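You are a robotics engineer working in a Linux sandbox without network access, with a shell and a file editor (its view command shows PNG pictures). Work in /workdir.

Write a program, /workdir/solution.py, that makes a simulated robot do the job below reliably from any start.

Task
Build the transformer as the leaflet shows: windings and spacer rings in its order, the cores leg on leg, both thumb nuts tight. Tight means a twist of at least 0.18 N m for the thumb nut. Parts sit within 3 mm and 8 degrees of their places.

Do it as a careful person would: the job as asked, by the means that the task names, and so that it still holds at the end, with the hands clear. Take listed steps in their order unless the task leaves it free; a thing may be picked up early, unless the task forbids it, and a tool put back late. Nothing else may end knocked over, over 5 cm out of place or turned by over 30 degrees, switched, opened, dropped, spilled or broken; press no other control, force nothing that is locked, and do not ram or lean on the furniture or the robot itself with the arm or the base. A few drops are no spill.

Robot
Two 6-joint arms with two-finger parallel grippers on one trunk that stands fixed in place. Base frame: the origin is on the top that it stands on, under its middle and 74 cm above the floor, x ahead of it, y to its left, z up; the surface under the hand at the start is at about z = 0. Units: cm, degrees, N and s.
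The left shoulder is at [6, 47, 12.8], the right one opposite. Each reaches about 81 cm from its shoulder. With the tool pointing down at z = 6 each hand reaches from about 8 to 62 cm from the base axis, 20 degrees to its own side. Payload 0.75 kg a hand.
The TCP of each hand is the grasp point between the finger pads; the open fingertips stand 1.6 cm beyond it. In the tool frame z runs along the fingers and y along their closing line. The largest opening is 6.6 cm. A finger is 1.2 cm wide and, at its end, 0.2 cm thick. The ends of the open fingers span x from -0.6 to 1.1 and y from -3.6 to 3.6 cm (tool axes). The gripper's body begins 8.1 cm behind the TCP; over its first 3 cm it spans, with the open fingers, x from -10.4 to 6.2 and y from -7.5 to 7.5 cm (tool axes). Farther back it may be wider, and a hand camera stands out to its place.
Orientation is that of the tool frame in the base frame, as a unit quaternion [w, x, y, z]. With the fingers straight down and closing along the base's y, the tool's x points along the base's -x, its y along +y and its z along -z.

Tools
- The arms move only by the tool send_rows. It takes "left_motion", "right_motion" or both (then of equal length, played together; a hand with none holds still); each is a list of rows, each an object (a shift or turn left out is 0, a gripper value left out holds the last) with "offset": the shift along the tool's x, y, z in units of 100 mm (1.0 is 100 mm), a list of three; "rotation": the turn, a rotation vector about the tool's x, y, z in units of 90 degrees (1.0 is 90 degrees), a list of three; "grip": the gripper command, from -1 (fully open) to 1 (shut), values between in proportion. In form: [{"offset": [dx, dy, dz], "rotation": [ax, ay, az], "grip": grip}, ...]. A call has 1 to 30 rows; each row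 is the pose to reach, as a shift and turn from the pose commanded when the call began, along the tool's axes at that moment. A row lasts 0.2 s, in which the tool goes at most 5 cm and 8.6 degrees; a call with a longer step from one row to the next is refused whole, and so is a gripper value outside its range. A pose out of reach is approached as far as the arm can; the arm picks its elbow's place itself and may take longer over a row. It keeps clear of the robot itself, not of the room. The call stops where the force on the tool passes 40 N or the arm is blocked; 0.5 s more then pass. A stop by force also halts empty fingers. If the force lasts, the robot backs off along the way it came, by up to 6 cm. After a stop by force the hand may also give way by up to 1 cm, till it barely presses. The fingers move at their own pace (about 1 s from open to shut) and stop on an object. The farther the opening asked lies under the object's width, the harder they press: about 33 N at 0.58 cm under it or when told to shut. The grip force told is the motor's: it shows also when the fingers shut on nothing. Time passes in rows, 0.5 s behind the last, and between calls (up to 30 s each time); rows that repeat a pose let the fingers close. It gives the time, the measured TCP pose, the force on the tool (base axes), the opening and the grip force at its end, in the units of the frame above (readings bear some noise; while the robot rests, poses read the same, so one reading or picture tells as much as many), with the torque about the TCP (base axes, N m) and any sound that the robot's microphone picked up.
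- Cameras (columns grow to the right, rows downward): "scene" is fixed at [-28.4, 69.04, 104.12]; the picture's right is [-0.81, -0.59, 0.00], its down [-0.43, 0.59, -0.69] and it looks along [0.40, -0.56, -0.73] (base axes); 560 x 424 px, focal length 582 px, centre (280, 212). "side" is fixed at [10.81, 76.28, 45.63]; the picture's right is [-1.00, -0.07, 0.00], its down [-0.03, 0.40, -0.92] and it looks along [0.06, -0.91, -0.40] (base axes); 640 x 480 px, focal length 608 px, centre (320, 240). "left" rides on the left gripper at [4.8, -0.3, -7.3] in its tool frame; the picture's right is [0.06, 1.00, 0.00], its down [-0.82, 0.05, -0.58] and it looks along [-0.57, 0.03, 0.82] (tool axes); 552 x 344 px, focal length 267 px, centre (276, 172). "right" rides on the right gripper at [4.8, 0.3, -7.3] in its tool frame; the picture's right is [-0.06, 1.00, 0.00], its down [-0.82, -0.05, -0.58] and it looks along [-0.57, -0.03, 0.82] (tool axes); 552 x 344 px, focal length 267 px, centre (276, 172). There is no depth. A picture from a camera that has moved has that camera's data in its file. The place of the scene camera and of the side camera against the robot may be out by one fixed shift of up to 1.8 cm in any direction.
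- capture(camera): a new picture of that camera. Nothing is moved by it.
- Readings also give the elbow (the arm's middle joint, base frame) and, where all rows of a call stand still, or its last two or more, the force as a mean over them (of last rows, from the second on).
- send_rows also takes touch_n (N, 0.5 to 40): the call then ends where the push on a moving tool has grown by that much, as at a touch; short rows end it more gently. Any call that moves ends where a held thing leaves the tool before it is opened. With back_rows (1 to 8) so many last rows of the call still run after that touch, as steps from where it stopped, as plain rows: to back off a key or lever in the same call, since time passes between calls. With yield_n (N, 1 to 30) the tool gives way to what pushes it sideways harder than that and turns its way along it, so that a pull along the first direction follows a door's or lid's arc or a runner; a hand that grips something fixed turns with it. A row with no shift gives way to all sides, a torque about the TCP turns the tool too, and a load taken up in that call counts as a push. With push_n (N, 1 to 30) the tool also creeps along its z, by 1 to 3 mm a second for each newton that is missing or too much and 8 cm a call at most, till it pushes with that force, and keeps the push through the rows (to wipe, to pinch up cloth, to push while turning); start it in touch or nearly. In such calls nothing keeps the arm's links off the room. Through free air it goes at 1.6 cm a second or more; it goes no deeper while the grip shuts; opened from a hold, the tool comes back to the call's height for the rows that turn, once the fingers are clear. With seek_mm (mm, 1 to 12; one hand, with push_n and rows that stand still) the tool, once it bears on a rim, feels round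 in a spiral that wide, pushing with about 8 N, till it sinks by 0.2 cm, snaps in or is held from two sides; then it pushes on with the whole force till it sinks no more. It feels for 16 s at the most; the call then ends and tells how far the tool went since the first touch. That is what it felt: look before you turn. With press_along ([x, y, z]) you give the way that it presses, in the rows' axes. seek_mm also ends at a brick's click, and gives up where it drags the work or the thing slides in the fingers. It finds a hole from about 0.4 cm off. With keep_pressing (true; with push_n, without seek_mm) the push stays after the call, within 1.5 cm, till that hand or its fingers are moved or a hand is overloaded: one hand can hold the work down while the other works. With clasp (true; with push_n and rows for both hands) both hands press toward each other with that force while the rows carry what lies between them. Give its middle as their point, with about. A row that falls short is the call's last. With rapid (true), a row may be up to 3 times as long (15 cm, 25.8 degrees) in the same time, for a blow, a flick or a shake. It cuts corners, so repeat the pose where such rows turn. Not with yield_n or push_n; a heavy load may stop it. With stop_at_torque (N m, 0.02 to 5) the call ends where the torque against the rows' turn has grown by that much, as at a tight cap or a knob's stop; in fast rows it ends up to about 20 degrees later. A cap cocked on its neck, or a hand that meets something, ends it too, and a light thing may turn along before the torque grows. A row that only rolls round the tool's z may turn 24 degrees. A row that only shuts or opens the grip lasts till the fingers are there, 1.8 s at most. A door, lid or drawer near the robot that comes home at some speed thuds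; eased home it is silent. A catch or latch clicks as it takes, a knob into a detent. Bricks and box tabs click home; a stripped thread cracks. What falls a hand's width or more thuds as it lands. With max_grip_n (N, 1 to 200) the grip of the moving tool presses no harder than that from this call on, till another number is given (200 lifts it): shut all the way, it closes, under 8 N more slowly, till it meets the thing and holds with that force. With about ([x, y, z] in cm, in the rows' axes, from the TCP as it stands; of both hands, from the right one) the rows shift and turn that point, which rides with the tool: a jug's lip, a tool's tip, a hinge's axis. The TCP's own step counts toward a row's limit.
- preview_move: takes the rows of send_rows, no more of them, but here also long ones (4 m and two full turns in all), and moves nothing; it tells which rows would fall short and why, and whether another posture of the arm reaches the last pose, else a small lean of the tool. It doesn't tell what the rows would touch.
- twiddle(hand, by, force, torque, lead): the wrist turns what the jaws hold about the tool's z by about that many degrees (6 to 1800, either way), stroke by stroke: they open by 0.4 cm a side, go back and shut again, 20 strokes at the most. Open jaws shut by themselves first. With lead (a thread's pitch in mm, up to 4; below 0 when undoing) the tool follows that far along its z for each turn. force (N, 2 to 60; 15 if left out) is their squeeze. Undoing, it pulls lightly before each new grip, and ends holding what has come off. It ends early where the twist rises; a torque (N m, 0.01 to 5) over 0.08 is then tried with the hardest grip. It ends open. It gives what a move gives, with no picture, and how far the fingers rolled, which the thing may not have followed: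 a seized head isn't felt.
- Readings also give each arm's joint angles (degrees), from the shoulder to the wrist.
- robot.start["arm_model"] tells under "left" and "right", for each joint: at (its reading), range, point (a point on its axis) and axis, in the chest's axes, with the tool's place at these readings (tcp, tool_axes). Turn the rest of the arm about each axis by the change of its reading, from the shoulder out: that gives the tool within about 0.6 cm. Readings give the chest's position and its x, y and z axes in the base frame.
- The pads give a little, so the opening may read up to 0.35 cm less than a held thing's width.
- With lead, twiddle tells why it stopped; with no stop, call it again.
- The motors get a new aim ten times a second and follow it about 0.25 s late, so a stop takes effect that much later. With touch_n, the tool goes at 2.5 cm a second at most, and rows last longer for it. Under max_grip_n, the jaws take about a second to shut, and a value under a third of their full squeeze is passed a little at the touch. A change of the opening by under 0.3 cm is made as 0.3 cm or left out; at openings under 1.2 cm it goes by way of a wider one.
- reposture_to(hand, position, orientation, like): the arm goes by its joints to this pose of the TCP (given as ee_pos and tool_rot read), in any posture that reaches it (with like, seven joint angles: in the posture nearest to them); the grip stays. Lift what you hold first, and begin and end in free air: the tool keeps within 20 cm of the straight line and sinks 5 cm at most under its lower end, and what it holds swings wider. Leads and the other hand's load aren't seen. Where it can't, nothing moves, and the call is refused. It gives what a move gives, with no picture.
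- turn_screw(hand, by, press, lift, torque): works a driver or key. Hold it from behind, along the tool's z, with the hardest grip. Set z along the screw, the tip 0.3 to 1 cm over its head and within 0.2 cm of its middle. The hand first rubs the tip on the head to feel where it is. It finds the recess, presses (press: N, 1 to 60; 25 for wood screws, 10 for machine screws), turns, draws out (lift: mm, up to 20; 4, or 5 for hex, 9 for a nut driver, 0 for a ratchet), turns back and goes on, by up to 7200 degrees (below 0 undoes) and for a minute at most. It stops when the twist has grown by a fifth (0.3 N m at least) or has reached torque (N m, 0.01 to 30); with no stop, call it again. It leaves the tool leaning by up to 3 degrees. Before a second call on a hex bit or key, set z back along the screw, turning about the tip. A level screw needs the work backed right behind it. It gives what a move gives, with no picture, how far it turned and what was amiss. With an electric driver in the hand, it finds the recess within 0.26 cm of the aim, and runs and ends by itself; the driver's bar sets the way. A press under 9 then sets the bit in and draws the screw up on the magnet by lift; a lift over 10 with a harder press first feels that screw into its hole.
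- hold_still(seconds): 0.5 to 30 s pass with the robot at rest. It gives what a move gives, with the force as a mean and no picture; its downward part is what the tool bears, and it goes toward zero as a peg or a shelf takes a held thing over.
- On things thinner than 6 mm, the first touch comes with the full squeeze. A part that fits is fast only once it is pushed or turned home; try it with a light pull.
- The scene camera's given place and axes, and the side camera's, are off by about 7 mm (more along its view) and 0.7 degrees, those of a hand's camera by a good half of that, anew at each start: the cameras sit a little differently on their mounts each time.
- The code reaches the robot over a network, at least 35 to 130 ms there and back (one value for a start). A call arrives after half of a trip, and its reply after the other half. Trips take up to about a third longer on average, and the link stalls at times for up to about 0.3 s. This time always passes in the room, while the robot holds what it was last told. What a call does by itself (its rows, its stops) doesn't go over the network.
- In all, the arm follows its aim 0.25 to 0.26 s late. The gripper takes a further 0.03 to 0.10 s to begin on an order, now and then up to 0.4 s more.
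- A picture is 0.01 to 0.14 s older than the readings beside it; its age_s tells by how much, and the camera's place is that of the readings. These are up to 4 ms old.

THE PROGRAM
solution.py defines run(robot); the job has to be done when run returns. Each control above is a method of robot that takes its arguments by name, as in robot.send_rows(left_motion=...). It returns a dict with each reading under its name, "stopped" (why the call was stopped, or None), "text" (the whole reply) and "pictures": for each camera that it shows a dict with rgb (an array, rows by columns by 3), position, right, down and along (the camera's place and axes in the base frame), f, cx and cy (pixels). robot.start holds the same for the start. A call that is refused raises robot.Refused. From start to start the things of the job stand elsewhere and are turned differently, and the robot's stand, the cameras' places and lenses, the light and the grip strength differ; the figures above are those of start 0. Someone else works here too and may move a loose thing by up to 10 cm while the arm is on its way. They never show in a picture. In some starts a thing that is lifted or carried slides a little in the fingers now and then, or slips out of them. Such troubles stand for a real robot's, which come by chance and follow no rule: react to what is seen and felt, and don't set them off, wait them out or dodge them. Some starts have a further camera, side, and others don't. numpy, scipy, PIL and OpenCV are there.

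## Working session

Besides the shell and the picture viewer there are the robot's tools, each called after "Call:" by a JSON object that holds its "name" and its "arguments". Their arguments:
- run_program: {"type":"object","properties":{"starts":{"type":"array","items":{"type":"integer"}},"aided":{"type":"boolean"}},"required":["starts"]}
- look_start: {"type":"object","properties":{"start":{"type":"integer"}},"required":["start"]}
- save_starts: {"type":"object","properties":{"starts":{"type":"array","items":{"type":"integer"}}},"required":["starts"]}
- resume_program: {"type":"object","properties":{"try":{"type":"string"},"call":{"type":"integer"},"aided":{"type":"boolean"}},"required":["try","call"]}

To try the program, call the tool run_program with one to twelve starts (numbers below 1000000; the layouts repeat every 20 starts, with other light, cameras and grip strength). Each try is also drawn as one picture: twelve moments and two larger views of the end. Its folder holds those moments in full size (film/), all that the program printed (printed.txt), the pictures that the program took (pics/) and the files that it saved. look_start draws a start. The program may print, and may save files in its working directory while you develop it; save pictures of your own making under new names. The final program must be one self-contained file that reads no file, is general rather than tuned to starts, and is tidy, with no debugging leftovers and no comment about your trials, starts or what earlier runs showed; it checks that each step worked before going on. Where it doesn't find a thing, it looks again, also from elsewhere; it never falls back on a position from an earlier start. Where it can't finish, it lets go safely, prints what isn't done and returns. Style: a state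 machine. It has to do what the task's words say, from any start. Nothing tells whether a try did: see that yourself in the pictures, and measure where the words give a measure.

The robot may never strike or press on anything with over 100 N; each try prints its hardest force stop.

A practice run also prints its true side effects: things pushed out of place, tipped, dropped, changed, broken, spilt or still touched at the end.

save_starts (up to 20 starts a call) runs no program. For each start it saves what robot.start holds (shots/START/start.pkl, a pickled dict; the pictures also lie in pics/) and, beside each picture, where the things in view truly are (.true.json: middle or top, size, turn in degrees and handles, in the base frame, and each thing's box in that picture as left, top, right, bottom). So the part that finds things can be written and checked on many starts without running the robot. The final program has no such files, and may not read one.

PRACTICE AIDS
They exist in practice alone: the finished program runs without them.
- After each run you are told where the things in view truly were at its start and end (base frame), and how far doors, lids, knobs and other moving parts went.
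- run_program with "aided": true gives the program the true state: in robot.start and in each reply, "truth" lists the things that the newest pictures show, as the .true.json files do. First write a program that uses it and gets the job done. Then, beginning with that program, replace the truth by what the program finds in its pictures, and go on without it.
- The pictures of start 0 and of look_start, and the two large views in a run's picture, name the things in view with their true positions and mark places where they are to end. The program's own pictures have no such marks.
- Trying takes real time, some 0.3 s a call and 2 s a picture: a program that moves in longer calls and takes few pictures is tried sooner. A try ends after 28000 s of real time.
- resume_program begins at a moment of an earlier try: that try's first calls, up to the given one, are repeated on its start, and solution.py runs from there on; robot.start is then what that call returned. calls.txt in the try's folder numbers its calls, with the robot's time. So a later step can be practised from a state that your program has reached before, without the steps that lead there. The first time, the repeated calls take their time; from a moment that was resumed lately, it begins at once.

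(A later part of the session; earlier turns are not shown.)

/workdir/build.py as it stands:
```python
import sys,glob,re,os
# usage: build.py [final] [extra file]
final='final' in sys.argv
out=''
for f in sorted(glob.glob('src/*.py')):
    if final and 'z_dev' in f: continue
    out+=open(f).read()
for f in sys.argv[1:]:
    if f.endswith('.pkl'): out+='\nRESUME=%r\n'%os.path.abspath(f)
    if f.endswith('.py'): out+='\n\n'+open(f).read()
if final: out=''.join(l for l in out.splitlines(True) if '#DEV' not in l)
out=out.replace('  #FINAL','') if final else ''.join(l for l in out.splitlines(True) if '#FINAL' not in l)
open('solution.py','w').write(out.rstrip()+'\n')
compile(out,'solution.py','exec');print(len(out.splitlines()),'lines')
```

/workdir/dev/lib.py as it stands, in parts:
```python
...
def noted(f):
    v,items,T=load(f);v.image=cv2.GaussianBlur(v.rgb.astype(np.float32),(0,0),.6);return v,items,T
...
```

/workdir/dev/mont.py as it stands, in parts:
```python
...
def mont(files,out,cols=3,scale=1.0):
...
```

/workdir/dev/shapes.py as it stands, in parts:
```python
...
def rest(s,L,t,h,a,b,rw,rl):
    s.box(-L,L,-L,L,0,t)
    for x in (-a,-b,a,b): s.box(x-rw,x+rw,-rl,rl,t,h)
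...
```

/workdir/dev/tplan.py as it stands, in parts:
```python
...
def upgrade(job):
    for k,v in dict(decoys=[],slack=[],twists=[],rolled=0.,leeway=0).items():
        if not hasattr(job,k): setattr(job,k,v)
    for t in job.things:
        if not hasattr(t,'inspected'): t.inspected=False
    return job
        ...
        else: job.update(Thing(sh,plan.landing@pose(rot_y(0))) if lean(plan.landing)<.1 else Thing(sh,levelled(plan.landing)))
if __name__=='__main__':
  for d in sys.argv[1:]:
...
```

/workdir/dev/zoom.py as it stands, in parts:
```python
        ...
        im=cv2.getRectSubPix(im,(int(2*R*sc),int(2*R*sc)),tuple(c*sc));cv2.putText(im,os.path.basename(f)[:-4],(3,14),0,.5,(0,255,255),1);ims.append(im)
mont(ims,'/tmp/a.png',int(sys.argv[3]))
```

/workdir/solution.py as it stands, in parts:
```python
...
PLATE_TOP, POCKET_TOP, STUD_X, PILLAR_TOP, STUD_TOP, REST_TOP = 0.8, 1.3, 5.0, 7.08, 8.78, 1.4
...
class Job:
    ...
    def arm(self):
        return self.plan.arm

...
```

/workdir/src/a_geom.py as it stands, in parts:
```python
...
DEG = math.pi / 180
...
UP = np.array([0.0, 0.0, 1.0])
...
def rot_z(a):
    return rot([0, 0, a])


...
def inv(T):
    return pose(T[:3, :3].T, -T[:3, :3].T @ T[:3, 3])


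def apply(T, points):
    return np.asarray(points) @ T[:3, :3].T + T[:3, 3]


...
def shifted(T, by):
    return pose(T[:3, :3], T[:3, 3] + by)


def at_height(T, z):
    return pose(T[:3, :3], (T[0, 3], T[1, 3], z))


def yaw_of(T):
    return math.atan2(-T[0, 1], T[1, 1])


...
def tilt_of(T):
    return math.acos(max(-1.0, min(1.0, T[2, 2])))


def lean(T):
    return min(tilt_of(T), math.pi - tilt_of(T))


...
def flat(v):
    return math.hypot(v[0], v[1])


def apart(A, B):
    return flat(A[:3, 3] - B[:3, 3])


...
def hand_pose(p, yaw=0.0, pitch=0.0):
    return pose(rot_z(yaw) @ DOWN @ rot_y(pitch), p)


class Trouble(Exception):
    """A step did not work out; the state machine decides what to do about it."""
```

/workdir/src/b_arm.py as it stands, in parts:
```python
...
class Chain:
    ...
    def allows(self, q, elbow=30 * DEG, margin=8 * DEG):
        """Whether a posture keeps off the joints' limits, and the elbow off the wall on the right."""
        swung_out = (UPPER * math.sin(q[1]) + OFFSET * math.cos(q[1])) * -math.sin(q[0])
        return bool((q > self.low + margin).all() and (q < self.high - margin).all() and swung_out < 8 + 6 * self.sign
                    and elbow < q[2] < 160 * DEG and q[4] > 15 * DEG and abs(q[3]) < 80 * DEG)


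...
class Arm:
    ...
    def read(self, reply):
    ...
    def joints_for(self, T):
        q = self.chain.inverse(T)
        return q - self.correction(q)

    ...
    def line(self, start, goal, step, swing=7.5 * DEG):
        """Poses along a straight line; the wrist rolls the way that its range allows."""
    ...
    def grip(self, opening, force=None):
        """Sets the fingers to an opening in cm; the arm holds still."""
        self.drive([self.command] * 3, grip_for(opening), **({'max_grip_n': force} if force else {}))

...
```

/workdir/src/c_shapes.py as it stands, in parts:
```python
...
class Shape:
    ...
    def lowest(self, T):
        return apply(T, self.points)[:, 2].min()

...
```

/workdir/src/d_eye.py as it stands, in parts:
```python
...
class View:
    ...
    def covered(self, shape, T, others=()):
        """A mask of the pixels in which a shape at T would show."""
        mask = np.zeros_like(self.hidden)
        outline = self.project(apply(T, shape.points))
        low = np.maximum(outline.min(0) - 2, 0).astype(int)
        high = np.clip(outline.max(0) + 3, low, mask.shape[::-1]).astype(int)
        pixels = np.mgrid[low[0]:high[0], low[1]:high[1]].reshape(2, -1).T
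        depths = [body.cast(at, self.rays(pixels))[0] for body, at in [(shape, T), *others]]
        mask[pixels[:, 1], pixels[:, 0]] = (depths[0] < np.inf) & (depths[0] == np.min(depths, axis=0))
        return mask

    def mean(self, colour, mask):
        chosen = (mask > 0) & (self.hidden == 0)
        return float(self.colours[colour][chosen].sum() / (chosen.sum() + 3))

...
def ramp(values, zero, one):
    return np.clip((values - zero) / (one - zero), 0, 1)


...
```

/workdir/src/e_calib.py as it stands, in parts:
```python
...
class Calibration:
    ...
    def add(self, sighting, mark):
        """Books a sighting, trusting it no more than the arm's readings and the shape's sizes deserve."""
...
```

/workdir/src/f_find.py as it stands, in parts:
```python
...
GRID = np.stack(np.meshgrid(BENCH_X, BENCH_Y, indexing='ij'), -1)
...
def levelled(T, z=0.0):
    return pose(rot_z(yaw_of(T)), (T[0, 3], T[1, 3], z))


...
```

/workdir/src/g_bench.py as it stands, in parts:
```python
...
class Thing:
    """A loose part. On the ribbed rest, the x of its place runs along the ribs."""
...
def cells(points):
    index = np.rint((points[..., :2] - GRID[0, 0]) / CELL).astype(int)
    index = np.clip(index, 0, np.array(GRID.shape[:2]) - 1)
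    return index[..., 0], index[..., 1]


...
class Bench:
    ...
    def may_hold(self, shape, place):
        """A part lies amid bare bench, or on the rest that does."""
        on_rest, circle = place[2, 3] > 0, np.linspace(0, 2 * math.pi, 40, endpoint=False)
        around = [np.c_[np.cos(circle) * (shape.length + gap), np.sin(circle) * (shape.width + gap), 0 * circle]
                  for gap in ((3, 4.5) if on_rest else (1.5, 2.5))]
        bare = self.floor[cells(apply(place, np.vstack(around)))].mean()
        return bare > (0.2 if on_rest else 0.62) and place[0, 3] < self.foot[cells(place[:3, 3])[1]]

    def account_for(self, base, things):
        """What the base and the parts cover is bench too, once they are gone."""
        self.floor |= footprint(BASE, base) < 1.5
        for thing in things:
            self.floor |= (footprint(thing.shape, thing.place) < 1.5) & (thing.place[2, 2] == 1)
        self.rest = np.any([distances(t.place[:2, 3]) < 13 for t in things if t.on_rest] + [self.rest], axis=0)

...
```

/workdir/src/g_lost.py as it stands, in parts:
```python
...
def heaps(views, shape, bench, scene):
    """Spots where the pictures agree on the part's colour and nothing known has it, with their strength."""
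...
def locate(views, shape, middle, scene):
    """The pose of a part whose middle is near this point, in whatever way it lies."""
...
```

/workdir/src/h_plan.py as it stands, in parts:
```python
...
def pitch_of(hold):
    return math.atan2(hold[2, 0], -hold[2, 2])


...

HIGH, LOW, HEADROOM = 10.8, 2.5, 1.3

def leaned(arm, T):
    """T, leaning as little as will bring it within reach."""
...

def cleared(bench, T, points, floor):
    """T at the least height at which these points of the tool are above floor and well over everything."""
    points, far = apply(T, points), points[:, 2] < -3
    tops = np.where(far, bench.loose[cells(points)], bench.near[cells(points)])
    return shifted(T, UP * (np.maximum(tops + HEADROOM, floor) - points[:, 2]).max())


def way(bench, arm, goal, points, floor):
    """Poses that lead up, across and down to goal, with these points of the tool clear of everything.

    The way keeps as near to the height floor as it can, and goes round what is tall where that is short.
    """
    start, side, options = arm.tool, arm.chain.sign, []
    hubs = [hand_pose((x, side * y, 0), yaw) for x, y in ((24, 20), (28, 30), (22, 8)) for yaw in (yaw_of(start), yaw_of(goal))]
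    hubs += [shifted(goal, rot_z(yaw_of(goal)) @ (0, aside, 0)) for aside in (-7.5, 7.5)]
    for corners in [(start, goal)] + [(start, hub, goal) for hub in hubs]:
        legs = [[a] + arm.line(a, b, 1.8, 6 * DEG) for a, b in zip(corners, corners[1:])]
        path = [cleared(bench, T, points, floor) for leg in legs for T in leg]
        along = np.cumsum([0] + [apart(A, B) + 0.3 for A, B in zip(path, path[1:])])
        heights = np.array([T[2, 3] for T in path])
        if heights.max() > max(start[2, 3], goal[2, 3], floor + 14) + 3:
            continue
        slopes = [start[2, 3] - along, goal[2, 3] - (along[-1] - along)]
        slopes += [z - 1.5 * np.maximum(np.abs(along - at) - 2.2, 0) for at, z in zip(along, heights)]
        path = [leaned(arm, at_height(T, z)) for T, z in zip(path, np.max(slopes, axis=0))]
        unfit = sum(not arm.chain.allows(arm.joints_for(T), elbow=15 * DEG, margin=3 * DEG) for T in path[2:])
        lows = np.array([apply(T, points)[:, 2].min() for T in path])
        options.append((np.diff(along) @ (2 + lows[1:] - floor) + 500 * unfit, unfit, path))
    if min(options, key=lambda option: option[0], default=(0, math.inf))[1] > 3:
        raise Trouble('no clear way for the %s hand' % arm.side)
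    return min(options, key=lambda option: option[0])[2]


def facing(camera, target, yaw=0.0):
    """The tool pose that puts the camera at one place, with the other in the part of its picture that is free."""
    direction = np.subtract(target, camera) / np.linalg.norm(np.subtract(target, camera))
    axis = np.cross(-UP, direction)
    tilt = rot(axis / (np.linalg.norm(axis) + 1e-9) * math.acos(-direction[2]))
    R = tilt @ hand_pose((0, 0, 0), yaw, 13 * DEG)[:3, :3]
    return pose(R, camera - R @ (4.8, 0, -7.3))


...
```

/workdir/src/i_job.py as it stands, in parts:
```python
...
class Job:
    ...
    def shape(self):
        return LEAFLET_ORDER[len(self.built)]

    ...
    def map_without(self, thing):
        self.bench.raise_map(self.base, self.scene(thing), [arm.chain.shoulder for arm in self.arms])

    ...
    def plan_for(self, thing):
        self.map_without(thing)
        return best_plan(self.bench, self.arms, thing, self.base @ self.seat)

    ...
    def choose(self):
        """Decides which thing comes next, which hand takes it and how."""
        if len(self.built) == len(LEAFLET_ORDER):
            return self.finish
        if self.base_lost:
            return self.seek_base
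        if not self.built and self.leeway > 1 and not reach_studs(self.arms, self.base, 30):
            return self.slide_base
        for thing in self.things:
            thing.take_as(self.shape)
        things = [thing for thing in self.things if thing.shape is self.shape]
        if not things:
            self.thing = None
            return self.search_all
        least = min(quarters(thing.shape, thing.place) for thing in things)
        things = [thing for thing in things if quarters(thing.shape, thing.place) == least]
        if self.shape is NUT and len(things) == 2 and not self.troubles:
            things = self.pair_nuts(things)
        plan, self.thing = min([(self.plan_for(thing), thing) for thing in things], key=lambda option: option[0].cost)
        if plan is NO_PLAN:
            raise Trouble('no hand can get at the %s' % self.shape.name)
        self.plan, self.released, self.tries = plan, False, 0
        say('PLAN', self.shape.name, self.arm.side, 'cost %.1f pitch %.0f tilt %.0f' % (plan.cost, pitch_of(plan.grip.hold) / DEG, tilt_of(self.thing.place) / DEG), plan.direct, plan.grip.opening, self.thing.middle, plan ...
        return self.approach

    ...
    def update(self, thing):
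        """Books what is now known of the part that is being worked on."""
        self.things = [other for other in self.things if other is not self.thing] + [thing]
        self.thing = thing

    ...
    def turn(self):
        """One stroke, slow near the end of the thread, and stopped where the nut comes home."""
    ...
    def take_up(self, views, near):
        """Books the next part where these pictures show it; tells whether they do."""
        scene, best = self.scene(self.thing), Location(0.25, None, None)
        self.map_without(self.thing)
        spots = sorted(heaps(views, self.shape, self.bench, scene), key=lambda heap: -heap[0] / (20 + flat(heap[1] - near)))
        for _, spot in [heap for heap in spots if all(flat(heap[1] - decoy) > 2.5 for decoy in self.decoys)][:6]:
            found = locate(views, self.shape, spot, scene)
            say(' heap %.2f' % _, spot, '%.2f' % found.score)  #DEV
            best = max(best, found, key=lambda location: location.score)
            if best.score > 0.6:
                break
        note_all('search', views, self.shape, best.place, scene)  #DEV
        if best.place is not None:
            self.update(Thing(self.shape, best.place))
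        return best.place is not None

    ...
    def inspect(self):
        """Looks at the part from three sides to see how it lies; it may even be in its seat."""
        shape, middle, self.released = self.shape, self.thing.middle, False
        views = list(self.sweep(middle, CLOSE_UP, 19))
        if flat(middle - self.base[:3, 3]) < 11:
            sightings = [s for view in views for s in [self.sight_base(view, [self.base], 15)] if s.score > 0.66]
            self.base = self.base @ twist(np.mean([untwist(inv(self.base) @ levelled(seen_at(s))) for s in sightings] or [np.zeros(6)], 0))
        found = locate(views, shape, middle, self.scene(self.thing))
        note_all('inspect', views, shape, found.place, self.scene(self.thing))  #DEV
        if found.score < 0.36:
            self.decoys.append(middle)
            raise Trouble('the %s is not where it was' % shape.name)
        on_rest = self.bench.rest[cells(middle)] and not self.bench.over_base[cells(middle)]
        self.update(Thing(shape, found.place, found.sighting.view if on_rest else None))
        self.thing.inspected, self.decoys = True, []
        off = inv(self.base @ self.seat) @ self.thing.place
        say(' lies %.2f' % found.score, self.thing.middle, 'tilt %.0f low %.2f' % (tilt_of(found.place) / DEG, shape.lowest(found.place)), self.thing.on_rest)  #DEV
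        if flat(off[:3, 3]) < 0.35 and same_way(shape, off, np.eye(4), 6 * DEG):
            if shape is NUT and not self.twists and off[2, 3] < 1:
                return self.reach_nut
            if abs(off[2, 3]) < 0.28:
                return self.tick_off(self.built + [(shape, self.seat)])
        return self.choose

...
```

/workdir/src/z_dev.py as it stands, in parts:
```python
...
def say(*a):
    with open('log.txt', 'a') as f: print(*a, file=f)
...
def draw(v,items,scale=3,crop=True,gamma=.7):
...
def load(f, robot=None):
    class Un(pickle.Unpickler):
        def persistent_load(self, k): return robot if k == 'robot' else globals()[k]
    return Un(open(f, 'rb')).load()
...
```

```bash
cd /workdir && export OMP_NUM_THREADS=1 && python3 - <<'E'
s=open('src/h_plan.py').read()
old=s[s.index("def cleared("):s.index("def facing(")]
new='''def cleared(bench, T, points, floor):
    """T at the least height at which these points of the tool are above floor and well over everything.

    What is too tall for that may be passed closely; whether it is, is told too.
    """
    points, far = apply(T, points), points[:, 2] < -3
    at = cells(points)
    tops = np.where(far, bench.loose[at], bench.near[at])
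    tall = tops > points[:, 2] - points[:, 2].min() + HIGH
    return shifted(T, UP * (np.maximum(np.where(tall, bench.tight[at], tops) + HEADROOM, floor) - points[:, 2]).max()), tall.any()


def way(bench, arm, goal, points, floor):
    """Poses that lead up, across and down to goal, with these points of the tool clear of everything.

    The way keeps as near to the height floor as it can, and goes round what is tall where that is short.
    """
    start, side, options = arm.tool, arm.chain.sign, []
    hubs = [hand_pose((x, side * y, 0), yaw) for x, y in ((24, 20), (28, 30), (22, 8)) for yaw in (yaw_of(start), yaw_of(goal))]
    hubs += [shifted(goal, rot_z(yaw_of(goal)) @ (0, aside, 0)) for aside in (-7.5, 7.5)]
    hubs += [shifted(end, (6, 0, 0)) for end in (start, goal) if flat(end[:3, 3]) < 16]
    for corners in [(start, goal)] + [(start, hub, goal) for hub in hubs]:
        legs = [[a] + arm.line(a, b, 1.8, 6 * DEG) for a, b in zip(corners, corners[1:])]
        path, close = zip(*[cleared(bench, T, points, floor) for leg in legs for T in leg])
        along = np.cumsum([0] + [apart(A, B) + 0.3 for A, B in zip(path, path[1:])])
        heights = np.array([T[2, 3] for T in path])
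        if heights.max() > max(start[2, 3], goal[2, 3], floor + 14) + 3:
            continue
        slopes = [start[2, 3] - along, goal[2, 3] - (along[-1] - along)]
        slopes += [z - 1.5 * np.maximum(np.abs(along - at) - 2.2, 0) for at, z in zip(along, heights)]
        path = [leaned(arm, at_height(T, z)) for T, z in zip(path, np.max(slopes, axis=0))]
        unfit = sum(not arm.chain.allows(arm.joints_for(T), elbow=15 * DEG, margin=3 * DEG) for T in path[2:])
        lows = np.array([apply(T, points)[:, 2].min() for T in path])
        options.append((np.diff(along) @ (2 + lows[1:] - floor) + 60 * sum(close) + 500 * unfit, unfit, path))
    if min(options, key=lambda option: option[0], default=(0, math.inf))[1] > 3:
        raise Trouble('no clear way for the %s hand' % arm.side)
    return min(options, key=lambda option: option[0])[2]


'''
s=s.replace(old,new).replace("HIGH, LOW, HEADROOM = 10.8, 2.5, 1.3","HIGH, LOW, HEADROOM = 10.8, 3.2, 1.3")
open('src/h_plan.py','w').write(s)
E
python3 dev/tplan.py 026_start51 | head -3| cut -c1-170; dev/lg 026_start45 'TROUBLE|PLAN|found|^\[' | head -30; ls runs/026_start45/n | head -30 | tr '\n' ' '; ls runs/026_start45/s | sort -n | tr '\n' ' '
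```

```text
026_start51 base [ 6.73 23.12] 91.96582402303355
  lower core      left  cost  3.0 pitch   0  4.4 [10.18  4.19]  0.1s way 0.3s 3 3 3 3 3 3 3 3 3 3 3 3 3
  coil former     left  cost  0.1 pitch   0  4.9 [38.57 32.68]  0.3s way 0.3s 3 3 3 3 3 3 3 3 3 3 3 5 5
[0] survey
[32] calibrate
[55] stock
[('lower core', [16.3, 25.4, 0.0]), ('upper core', [24.7, 9.5, 0.0]), ('spacer ring', [31.6, -29.4, 1.4]), ('thumb nut', [14.5, -36.4, 0.0]), ('clamp bar', [32.9, -48.9, 0.0]), ('thumb nut', [35.3, -4
[55] choose
PLAN lower core left cost 2.5 pitch 10 [27.  0.  0.]
[55] approach
[57] pick
[62] put_down
[67] choose
PLAN lower core right cost 0.0 pitch 0 [ 35.53 -10.26   0.8 ]
[67] approach
[70] pick
TROUBLE the right arm was stopped on its way
[74] recover
[77] search
 found [27.37 -0.11  0.  ] 0.4516901181797314
[85] choose
PLAN lower core right cost 0.0 pitch 0 [ 35.53 -10.26   0.8 ]
[85] approach
[89] pick
[94] carry
TROUBLE the right arm was stopped on its way
[95] recover
[97] search
[104] search_all
 found [29.78 -2.51  0.  ] 0.6370862661057562
[137] choose
PLAN lower core right cost 2.5 pitch 0 [ 35.53 -10.26   0.8 ]
[137] approach
001_close.pkl 002_held.pkl 003_close.pkl 004_search.pkl 005_search.pkl 006_search.pkl 007_close.pkl 008_held.pkl 009_search.pkl 010_search.pkl 011_search.pkl 012_search.pkl 013_search.pkl 014_search.pkl 015_search.pkl 016_search.pkl 017_search.pkl 018_search.pkl 019_search.pkl 020_search.pkl 021_search.pkl 022_search.pkl 023_search.pkl 024_search.pkl 025_search.pkl 026_close.pkl 027_search.pkl 028_search.pkl 029_search.pkl 030_close.pkl 32.pkl 55.pkl 55_approach.pkl 55_choose.pkl 67_approach.pkl 67_choose.pkl 74_recover.pkl 77_search.pkl 85_approach.pkl 85_choose.pkl 95_recover.pkl 97_search.pkl 137_approach.pkl 137_choose.pkl 139_recover.pkl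 141_search.pkl 147_approach.pkl 147_choose.pkl 149_recover.pkl 151_search.pkl 157_approach.pkl 157_choose.pkl 159_recover.pkl 161_search.pkl 167_approach.pkl 167_choose.pkl 169_recover.pkl 171_search.pkl 177_approach.pkl 177_choose.pkl 179_recover.pkl 181_search.pkl 187_approach.pkl 187_choose.pkl 189_recover.pkl 191_search.pkl 197_approach.pkl 197_choose.pkl 
```

```bash
cd /workdir && export OMP_NUM_THREADS=1 && cat > dev/tlost.py <<'E'
import sys
A=sys.argv[1:];sys.argv=sys.argv[:1]
src=open('/workdir/dev/tplan.py').read().replace("if __name__=='__main__':","if 0:");exec(src)
def case(d,snap,ns,near=None):
    job=upgrade(load(glob.glob(f'/workdir/runs/{d}/s/{snap}*')[0])[0]);views=[];seenq=set()
    for k in ns:
        v,_,T=noted(glob.glob(f'/workdir/runs/{d}/n/{k:03d}_*')[0])
        if tuple(v.q) not in seenq: seenq.add(tuple(v.q));views.append(v)
    if job.thing is None or job.thing.shape is not job.shape: job.thing=None
    sh=job.shape;print(d,sh.name,len(views),'views');t0=time.process_time()
    scene=job.scene(job.thing);job.map_without(job.thing)
    H=sorted(heaps(views,sh,job.bench,scene),key=lambda h:-h[0]);print(' heaps %.1fs'%(time.process_time()-t0),[(round(float(h[0]),2),h[1].round(1).tolist()) for h in H[:6]])
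    best=None
    for h,spot in H[:3]:
        t0=time.process_time();L=locate(views,sh,spot,scene)
        if L.place is not None: print('  ',spot,'score %.2f'%L.score,apply(L.place,sh.middle),'tilt %.0f low %.2f'%(tilt_of(L.place)/DEG,sh.lowest(L.place)),'%.1fs'%(time.process_time()-t0))
        else: print('  ',spot,'nothing %.1fs'%(time.process_time()-t0))
        if L.place is not None and (best is None or L.score>best.score): best=L
    ims=[]
    if best:
        for v in views:
            im=draw(v,[(sh,inv(v.camera)@best.place)],4)
            if im.shape[0]<400 and im.shape[1]<460: ims.append(im)
        job.update(Thing(sh,best.place));t0=time.process_time()
        for it in range(4):
            p=job.plan_for(job.thing)
            if p is NO_PLAN: print('   NO PLAN');break
            print('   plan %.1fs'%(time.process_time()-t0),p.grip.arm.side,'cost %.1f pitch %.0f'%(p.cost,pitch_of(p.grip.hold)/DEG),p.direct,p.grip.width,'pick lean %.0f'%(lean(job.thing.place@p.grip.turn@p.grip.hold)/DEG),'landing',p.landing[:3,3],'tilt %.0f tool lean %.0f'%(tilt_of(p.landing)/DEG,lean(p.landing@p.grip.hold)/DEG))
            if p.direct: break
            job.update(Thing(sh,p.landing if tilt_of(p.landing)>60*DEG else levelled(p.landing)));t0=time.process_time()
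    return ims[:5]
ims=case('026_start45','97_',range(9,26))+case('026_start44',A[0],range(48,67))+case('026_start58',A[1],range(121,125))
mont(ims,'/tmp/a.png',5)
E
ls runs/026_start44/n | sed -n 40,70p | tr '\n' ' '; ls runs/026_start44/s | sort -n | tr '\n' ' '; echo; ls runs/026_start58/n | sed -n 115,128p | tr '\n' ' '; ls runs/026_start58/s | sort -n | tr '\n' ' '; dev/lg 026_start44 'TROUBLE|PLAN|search|found' | head -30;  dev/lg 026_start58 'TROUBLE|PLAN|search|found' | tail -12
```

```text
040_search.pkl 041_search.pkl 042_close.pkl 043_held.pkl 044_base.pkl 045_search.pkl 046_search.pkl 047_search.pkl 048_search.pkl 049_search.pkl 050_search.pkl 051_search.pkl 052_search.pkl 053_search.pkl 054_search.pkl 055_search.pkl 056_search.pkl 057_search.pkl 058_search.pkl 059_search.pkl 060_search.pkl 061_search.pkl 062_close.pkl 063_search.pkl 064_search.pkl 065_search.pkl 066_close.pkl 067_search.pkl 068_search.pkl 069_search.pkl 070_close.pkl 32.pkl 52.pkl 52_approach.pkl 52_choose.pkl 78_approach.pkl 78_choose.pkl 106_approach.pkl 106_choose.pkl 135_approach.pkl 135_choose.pkl 161_approach.pkl 161_choose.pkl 171_recover.pkl 173_search.pkl 179_approach.pkl 179_choose.pkl 187_recover.pkl 190_recover.pkl 191_search.pkl 229_approach.pkl 229_choose.pkl 232_recover.pkl 234_search.pkl 240_approach.pkl 240_choose.pkl 243_recover.pkl 245_search.pkl 251_approach.pkl 251_choose.pkl 254_recover.pkl 256_search.pkl 262_approach.pkl 262_choose.pkl 265_recover.pkl 267_search.pkl 273_approach.pkl 273_choose.pkl 276_recover.pkl 278_search.pkl 
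115_nut.pkl 116_base.pkl 117_nut.pkl 118_base.pkl 119_close.pkl 120_held.pkl 121_search.pkl 122_search.pkl 123_search.pkl 124_close.pkl 125_held.pkl 126_held.pkl 127_base.pkl 128_held.pkl 32.pkl 55.pkl 55_approach.pkl 55_choose.pkl 64_recover.pkl 67_search.pkl 72_approach.pkl 72_choose.pkl 97_approach.pkl 97_choose.pkl 122_approach.pkl 122_choose.pkl 131_recover.pkl 133_search.pkl 139_approach.pkl 139_choose.pkl 172_approach.pkl 172_choose.pkl 199_approach.pkl 199_choose.pkl 231_approach.pkl 231_choose.pkl 256_approach.pkl 256_choose.pkl 287_approach.pkl 287_choose.pkl 316_approach.pkl 316_choose.pkl 349_approach.pkl 349_choose.pkl 507_approach.pkl 507_choose.pkl 519_recover.pkl 521_search.pkl 528_approach.pkl 528_choose.pkl 553_recover.pkl 559_approach.pkl 559_choose.pkl 670_recover.pkl 671_search.pkl 678_choose.pkl 678_recover.pkl 679_choose.pkl 712_approach.pkl 712_choose.pkl 714_recover.pkl 716_search.pkl 722_choose.pkl 722_recover.pkl 723_choose.pkl 755_choose.pkl 755_recover.pkl 756_choose.pkl 788_choose.pkl 788_recover.pkl 789_choose.pkl 821_approach.pkl 821_choose.pkl PLAN lower core left cost 1.2 pitch 0 [15.82  4.01  0.8 ]
PLAN coil former left cost 0.1 pitch 0 [15.78  3.97  1.6 ]
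PLAN copper winding left cost 0.1 pitch 0 [15.83  4.02  1.77]
PLAN spacer ring right cost 0.1 pitch 0 [15.75  3.97  3.17]
PLAN taped winding left cost 0.1 pitch 0 [15.86  3.88  3.57]
TROUBLE the left arm was stopped on its way
[173] search
 found [15.48 16.9   0.  ] 0.8065264185147465
PLAN taped winding left cost 0.1 pitch 0 [15.86  3.88  3.57]
TROUBLE the left arm was stopped on its way
TROUBLE the taped winding is not in its place
[191] search
[197] search_all
 found [43.32 23.92  0.  ] 0.6123045563470433
PLAN taped winding left cost 3.6 pitch 20 [15.79  3.98  3.57]
TROUBLE the taped winding is not where it was
[234] search
 found [43.04 23.46  0.  ] 0.49843119351644
PLAN taped winding left cost 3.6 pitch 20 [15.79  3.98  3.57]
TROUBLE the taped winding is not where it was
[245] search
 found [42.89 23.69  0.  ] 0.5520228864603718
PLAN taped winding left cost 2.6 pitch 10 [15.79  3.98  3.57]
TROUBLE the taped winding is not where it was
[256] search
 found [42.9  23.68  0.  ] 0.48646165684846465
PLAN taped winding left cost 2.6 pitch 20 [15.79  3.98  3.57]
TROUBLE the taped winding is not where it was
[267] search
 found [42.61 23.94  0.  ] 0.42423885635397846
 found [28.29  3.27  0.  ] 0.49556389611452956
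TROUBLE no hand can get at the thumb nut
[723] search_all
 found [29.24 -3.65  0.  ] 0.6194707021542649
TROUBLE no hand can get at the thumb nut
[756] search_all
 found [29.16 -5.48  0.  ] 0.5817763215062952
TROUBLE no hand can get at the thumb nut
[789] search_all
 found [29.36 -7.39  0.  ] 0.6522310079513658
PLAN thumb nut right cost 2.0 pitch 0 [28.1  -0.99  7.98]
TROUBLE the thumb nut is not where it was
```

```bash
cd /workdir && export OMP_NUM_THREADS=1 && python3 dev/tlost.py 191_ 521_ 2>&1 | cut -c1-260
```

```text
Traceback (most recent call last):
  File "/workdir/dev/tlost.py", line 32, in <module>
    ims=case('026_start45','97_',range(9,26))+case('026_start44',A[0],range(48,67))+case('026_start58',A[1],range(121,125))
        ~~~~^^^^^^^^^^^^^^^^^^^^^^^^^^^^^^^^^
  File "/workdir/dev/tlost.py", line 5, in case
    job=upgrade(load(glob.glob(f'/workdir/runs/{d}/s/{snap}*')[0])[0]);views=[];seenq=set()
                ~~~~^^^^^^^^^^^^^^^^^^^^^^^^^^^^^^^^^^^^^^^^^^^^^^
  File "/workdir/src/z_dev.py", line 37, in load
    return Un(open(f, 'rb')).load()
           ~~~~~~~~~~~~~~~~~~~~~~^^
TypeError: Plan.__new__() takes 5 positional arguments but 6 were given
```

```bash
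cd /workdir && export OMP_NUM_THREADS=1 && python3 - <<'E'
s=open('dev/tlost.py').read()
s=s.replace("    job=upgrade(load(glob.glob(f'/workdir/runs/{d}/s/{snap}*')[0])[0]);","""    global Plan,Grip
    P,G=Plan,Grip;Plan=Grip=type('Old',(tuple,),{'__new__':lambda c,*a:tuple.__new__(c,a)})
    job=upgrade(load(glob.glob(f'/workdir/runs/{d}/s/{snap}*')[0])[0]);Plan,Grip=P,G;""")
open('dev/tlost.py','w').write(s)
E
python3 dev/tlost.py 191_ 521_ 2>&1 | cut -c1-260
```

```text
026_start45 lower core 17 views
Traceback (most recent call last):
  File "/workdir/dev/tlost.py", line 34, in <module>
    ims=case('026_start45','97_',range(9,26))+case('026_start44',A[0],range(48,67))+case('026_start58',A[1],range(121,125))
        ~~~~^^^^^^^^^^^^^^^^^^^^^^^^^^^^^^^^^
  File "/workdir/dev/tlost.py", line 14, in case
    H=sorted(heaps(views,sh,job.bench,scene),key=lambda h:-h[0]);print(' heaps %.1fs'%(time.process_time()-t0),[(round(float(h[0]),2),h[1].round(1).tolist()) for h in H[:6]])
             ~~~~~^^^^^^^^^^^^^^^^^^^^^^^^^^
  File "/workdir/src/g_lost.py", line 14, in heaps
    [view.hidden] + [view.covered(other, at) for other, at in view.among(scene)
                     ~~~~~~~~~~~~^^^^^^^^^^^
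  File "/workdir/src/d_eye.py", line 167, in covered
    pixels = np.mgrid[low[0]:high[0], low[1]:high[1]].reshape(2, -1).T
             ~~~~~~~~^^^^^^^^^^^^^^^^^^^^^^^^^^^^^^^^
ValueError: negative dimensions are not allowed
```

```bash
cd /workdir && export OMP_NUM_THREADS=1 && sed -i 's/low = np.maximum(outline.min(0) - 2, 0).astype(int)/low = np.clip(outline.min(0) - 2, 0, mask.shape[::-1]).astype(int)/' src/d_eye.py && python3 dev/tlost.py 191_ 521_ 2>&1 | cut -c1-260
```

```text
026_start45 lower core 17 views
 heaps 0.6s [(0.44, [30.4, -0.6, 0.9]), (0.32, [41.8, 55.8, 0.9]), (0.31, [-0.4, -5.0, 0.9]), (0.3, [4.6, -1.2, 0.9]), (0.27, [40.8, 28.6, 0.9]), (0.26, [35.8, -46.4, 0.9])]
   [30.4 -0.6  0.9] score 0.80 [29.75 -1.9   0.99] tilt 90 low -0.11 4.2s
   [41.8 55.8  0.9] score 0.62 [40.27 55.01  1.96] tilt 175 low 0.25 2.9s
   [-0.4 -5.   0.9] score 0.37 [ 0.57 -2.44  2.68] tilt 87 low 1.22 2.7s
   plan 3.6s right cost 11.6 pitch -90 False 6.0 pick lean 0 landing [28.09 -1.09  1.1 ] tilt 90 tool lean 0
   plan 0.1s left cost 6.0 pitch 52 False 6.0 pick lean 38 landing [27.    0.53  0.38] tilt 20 tool lean 32
   plan 0.1s right cost 0.1 pitch 0 True 2.16 pick lean 0 landing [ 35.53 -10.26   0.8 ] tilt 0 tool lean 0
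026_start44 taped winding 19 views
 heaps 0.6s [(0.37, [43.0, 23.8, 0.9]), (0.24, [20.8, -6.0, 0.9]), (0.18, [30.6, 46.6, 0.9]), (0.17, [24.6, -25.4, 0.9]), (0.06, [48.0, 6.8, 0.9])]
   [43.  23.8  0.9] score 0.91 [42.47 23.86  1.69] tilt 87 low -0.43 1.2s
   [20.8 -6.   0.9] nothing 0.6s
   [30.6 46.6  0.9] score 0.59 [29.98 45.25  1.77] tilt 76 low -0.40 0.9s
   NO PLAN
026_start58 thumb nut 4 views
 heaps 0.2s [(0.38, [44.8, 5.6, 0.9]), (0.33, [40.2, 0.2, 6.5]), (0.28, [30.2, -30.2, 0.9]), (0.18, [34.4, -0.4, 0.9]), (0.04, [53.0, -7.4, 0.9])]
   [44.8  5.6  0.9] score 0.51 [44.11  5.49  2.1 ] tilt 72 low 0.84 1.0s
   [40.2  0.2  6.5] nothing 0.8s
   [ 30.2 -30.2   0.9] score 0.76 [ 30.32 -30.13   0.38] tilt 174 low -0.39 1.2s
   plan 2.1s right cost 15.8 pitch 135 False 2.5 pick lean 45 landing [21.   -0.65  1.39] tilt 97 tool lean 38
   plan 0.7s left cost 6.8 pitch -60 False 2.5 pick lean 37 landing [18.1   3.1   0.15] tilt 12 tool lean 48
   plan 0.5s right cost 0.0 pitch 0 True 2.5 pick lean 0 landing [28.61 -1.    7.98] tilt 0 tool lean 0
```

View /tmp/a.png

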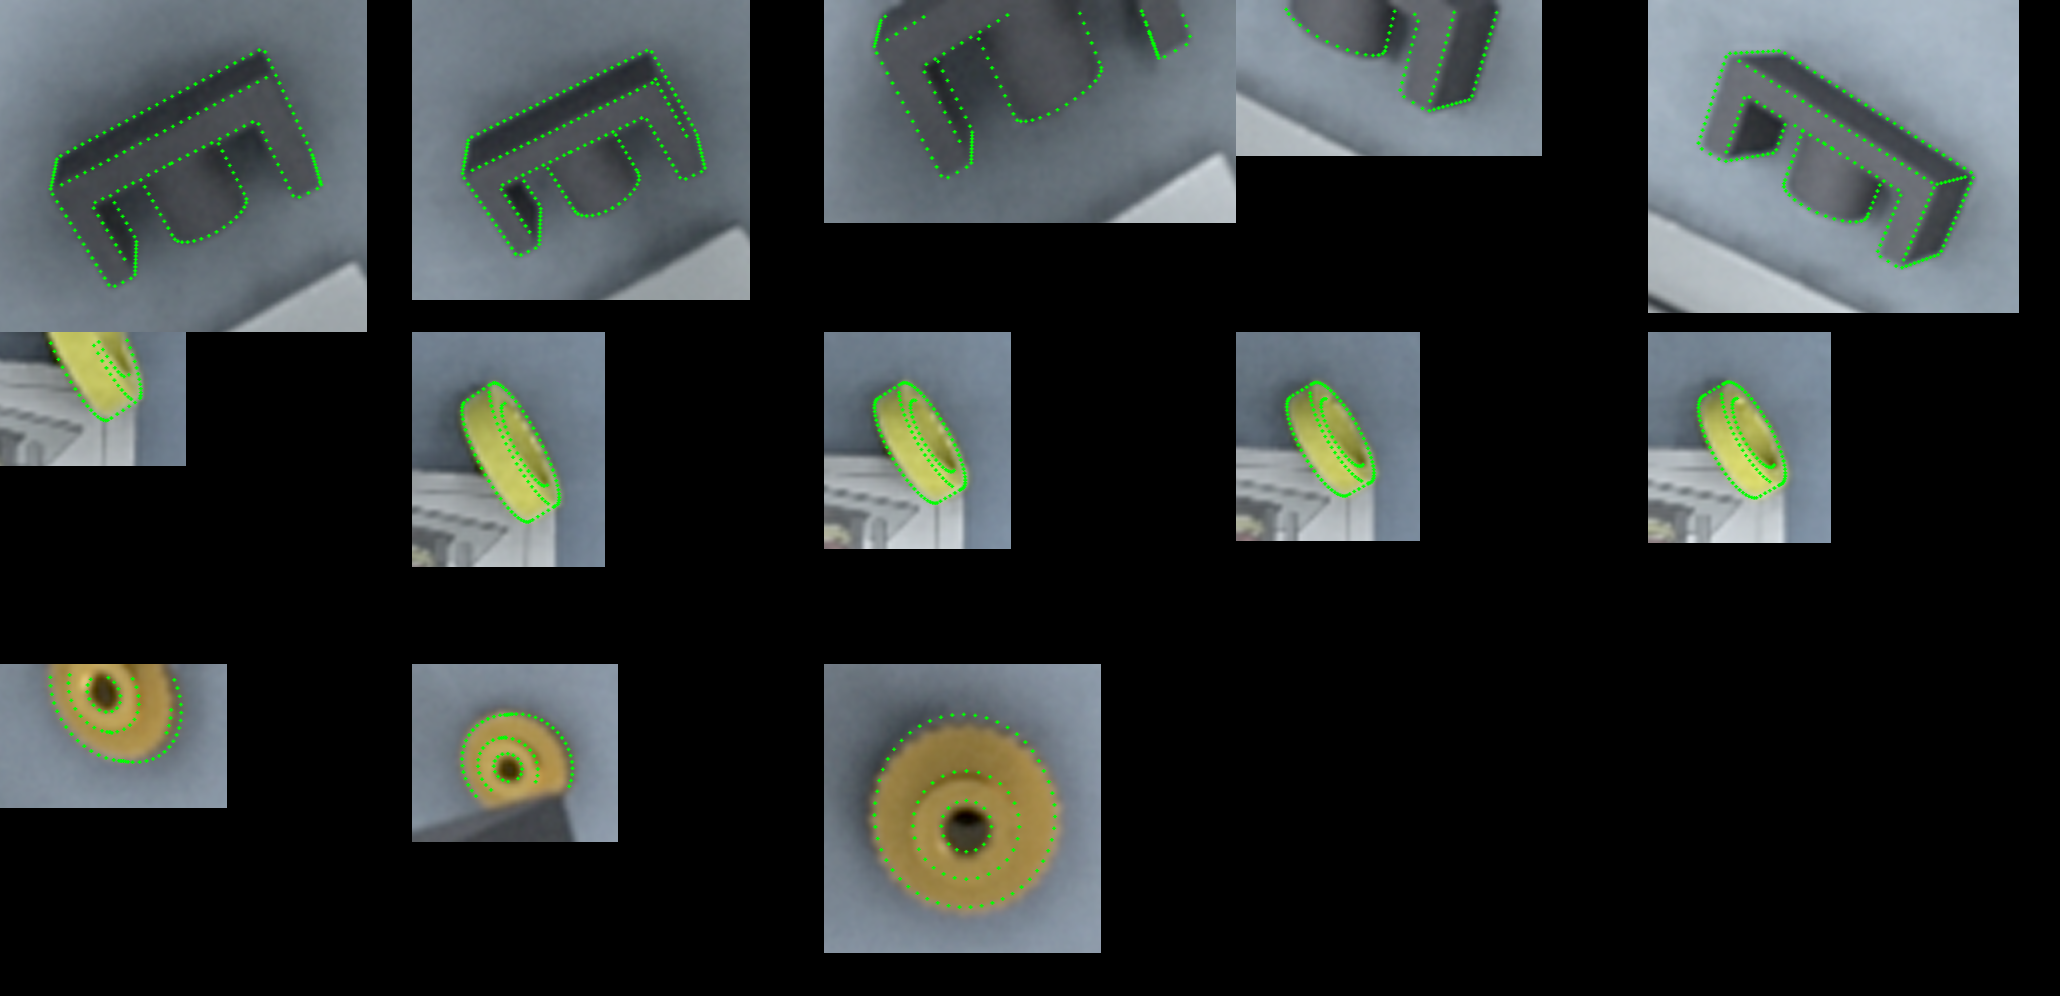

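```bash
cd /workdir && export OMP_NUM_THREADS=1 && python3 - <<'E'
s=open('src/g_bench.py').read()
s=s.replace('''    def account_for(self, base, things):''','''    def credit(self, shape, place):
        """How likely a spot is for a stray part: where the bench was bare at first, or at least amid that."""
        bare = (self.floor | self.rest & (GRID[..., 0] < self.foot))[cells(apply(place, shape.points))].mean()
        return max(ramp(bare, 0.0, 0.6), 0.8 if self.may_hold(shape, levelled(place)) else 0.3)

    def account_for(self, base, things):''')
open('src/g_bench.py','w').write(s)
s=open('src/i_job.py').read()
s=s.replace('''            found = locate(views, self.shape, spot, scene)
            say(' heap %.2f' % _, spot, '%.2f' % found.score)  #DEV
            best = max(best, found, key=lambda location: location.score)
''','''            found = locate(views, self.shape, spot, scene)
            if found.score > best.score:
                found = found._replace(score=found.score * self.bench.credit(self.shape, found.place))
                best = max(best, found, key=lambda location: location.score)
            say(' heap %.2f' % _, spot, '%.2f' % found.score)  #DEV
''')
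open('src/i_job.py','w').write(s)
s=open('dev/tlost.py').read()
s=s.replace("'score %.2f'%L.score,","'score %.2f credit %.2f'%(L.score,job.bench.credit(sh,L.place)),")
open('dev/tlost.py','w').write(s)
E
python3 dev/tlost.py 191_ 521_ 2>&1 | grep score | cut -c1-260; python3 build.py
```

```text
   [30.4 -0.6  0.9] score 0.80 credit 1.00 [29.75 -1.9   0.99] tilt 90 low -0.11 4.0s
   [41.8 55.8  0.9] score 0.62 credit 0.30 [40.27 55.01  1.96] tilt 175 low 0.25 2.7s
   [-0.4 -5.   0.9] score 0.37 credit 0.30 [ 0.57 -2.44  2.68] tilt 87 low 1.22 2.5s
   [43.  23.8  0.9] score 0.91 credit 1.00 [42.47 23.86  1.69] tilt 87 low -0.43 1.2s
   [30.6 46.6  0.9] score 0.59 credit 0.62 [29.98 45.25  1.77] tilt 76 low -0.40 0.9s
   [44.8  5.6  0.9] score 0.51 credit 1.00 [44.11  5.49  2.1 ] tilt 72 low 0.84 1.0s
   [ 30.2 -30.2   0.9] score 0.76 credit 1.00 [ 30.32 -30.13   0.38] tilt 174 low -0.39 1.2s
2349 lines
```

```bash
cd /workdir && export OMP_NUM_THREADS=1 && python3 - <<'E'
s=open('src/g_bench.py').read()
old=s[s.index("    def credit("):s.index("    def account_for(")]
new='''    def credit(self, shape, place):
        """How likely a pose is for a stray part: borne by something, and on or amid bench that was bare at first."""
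        at = cells(apply(place, shape.points))
        bare = (self.floor | self.rest & (GRID[..., 0] < self.foot))[at].mean()
        bearer = STUD_TOP if self.over_base[at].any() else REST_TOP * self.rest[at].any()
        return (max(ramp(bare, 0.0, 0.6), 0.8 if self.may_hold(shape, levelled(place)) else 0.3)
                * max(ramp(shape.lowest(place) - bearer, 1.3, 0.5), 0.3))

'''
s=s.replace(old,new)
open('src/g_bench.py','w').write(s)
E
python3 dev/tlost.py 191_ 521_ 2>&1 | grep score | cut -c1-260; python3 build.py
```

```text
   [30.4 -0.6  0.9] score 0.80 credit 1.00 [29.75 -1.9   0.99] tilt 90 low -0.11 4.4s
   [41.8 55.8  0.9] score 0.62 credit 0.30 [40.27 55.01  1.96] tilt 175 low 0.25 3.0s
   [-0.4 -5.   0.9] score 0.37 credit 0.09 [ 0.57 -2.44  2.68] tilt 87 low 1.22 2.7s
   [43.  23.8  0.9] score 0.91 credit 1.00 [42.47 23.86  1.69] tilt 87 low -0.43 1.2s
   [30.6 46.6  0.9] score 0.59 credit 0.62 [29.98 45.25  1.77] tilt 76 low -0.40 1.0s
   [44.8  5.6  0.9] score 0.51 credit 0.57 [44.11  5.49  2.1 ] tilt 72 low 0.84 1.2s
   [ 30.2 -30.2   0.9] score 0.76 credit 1.00 [ 30.32 -30.13   0.38] tilt 174 low -0.39 1.3s
2352 lines
```

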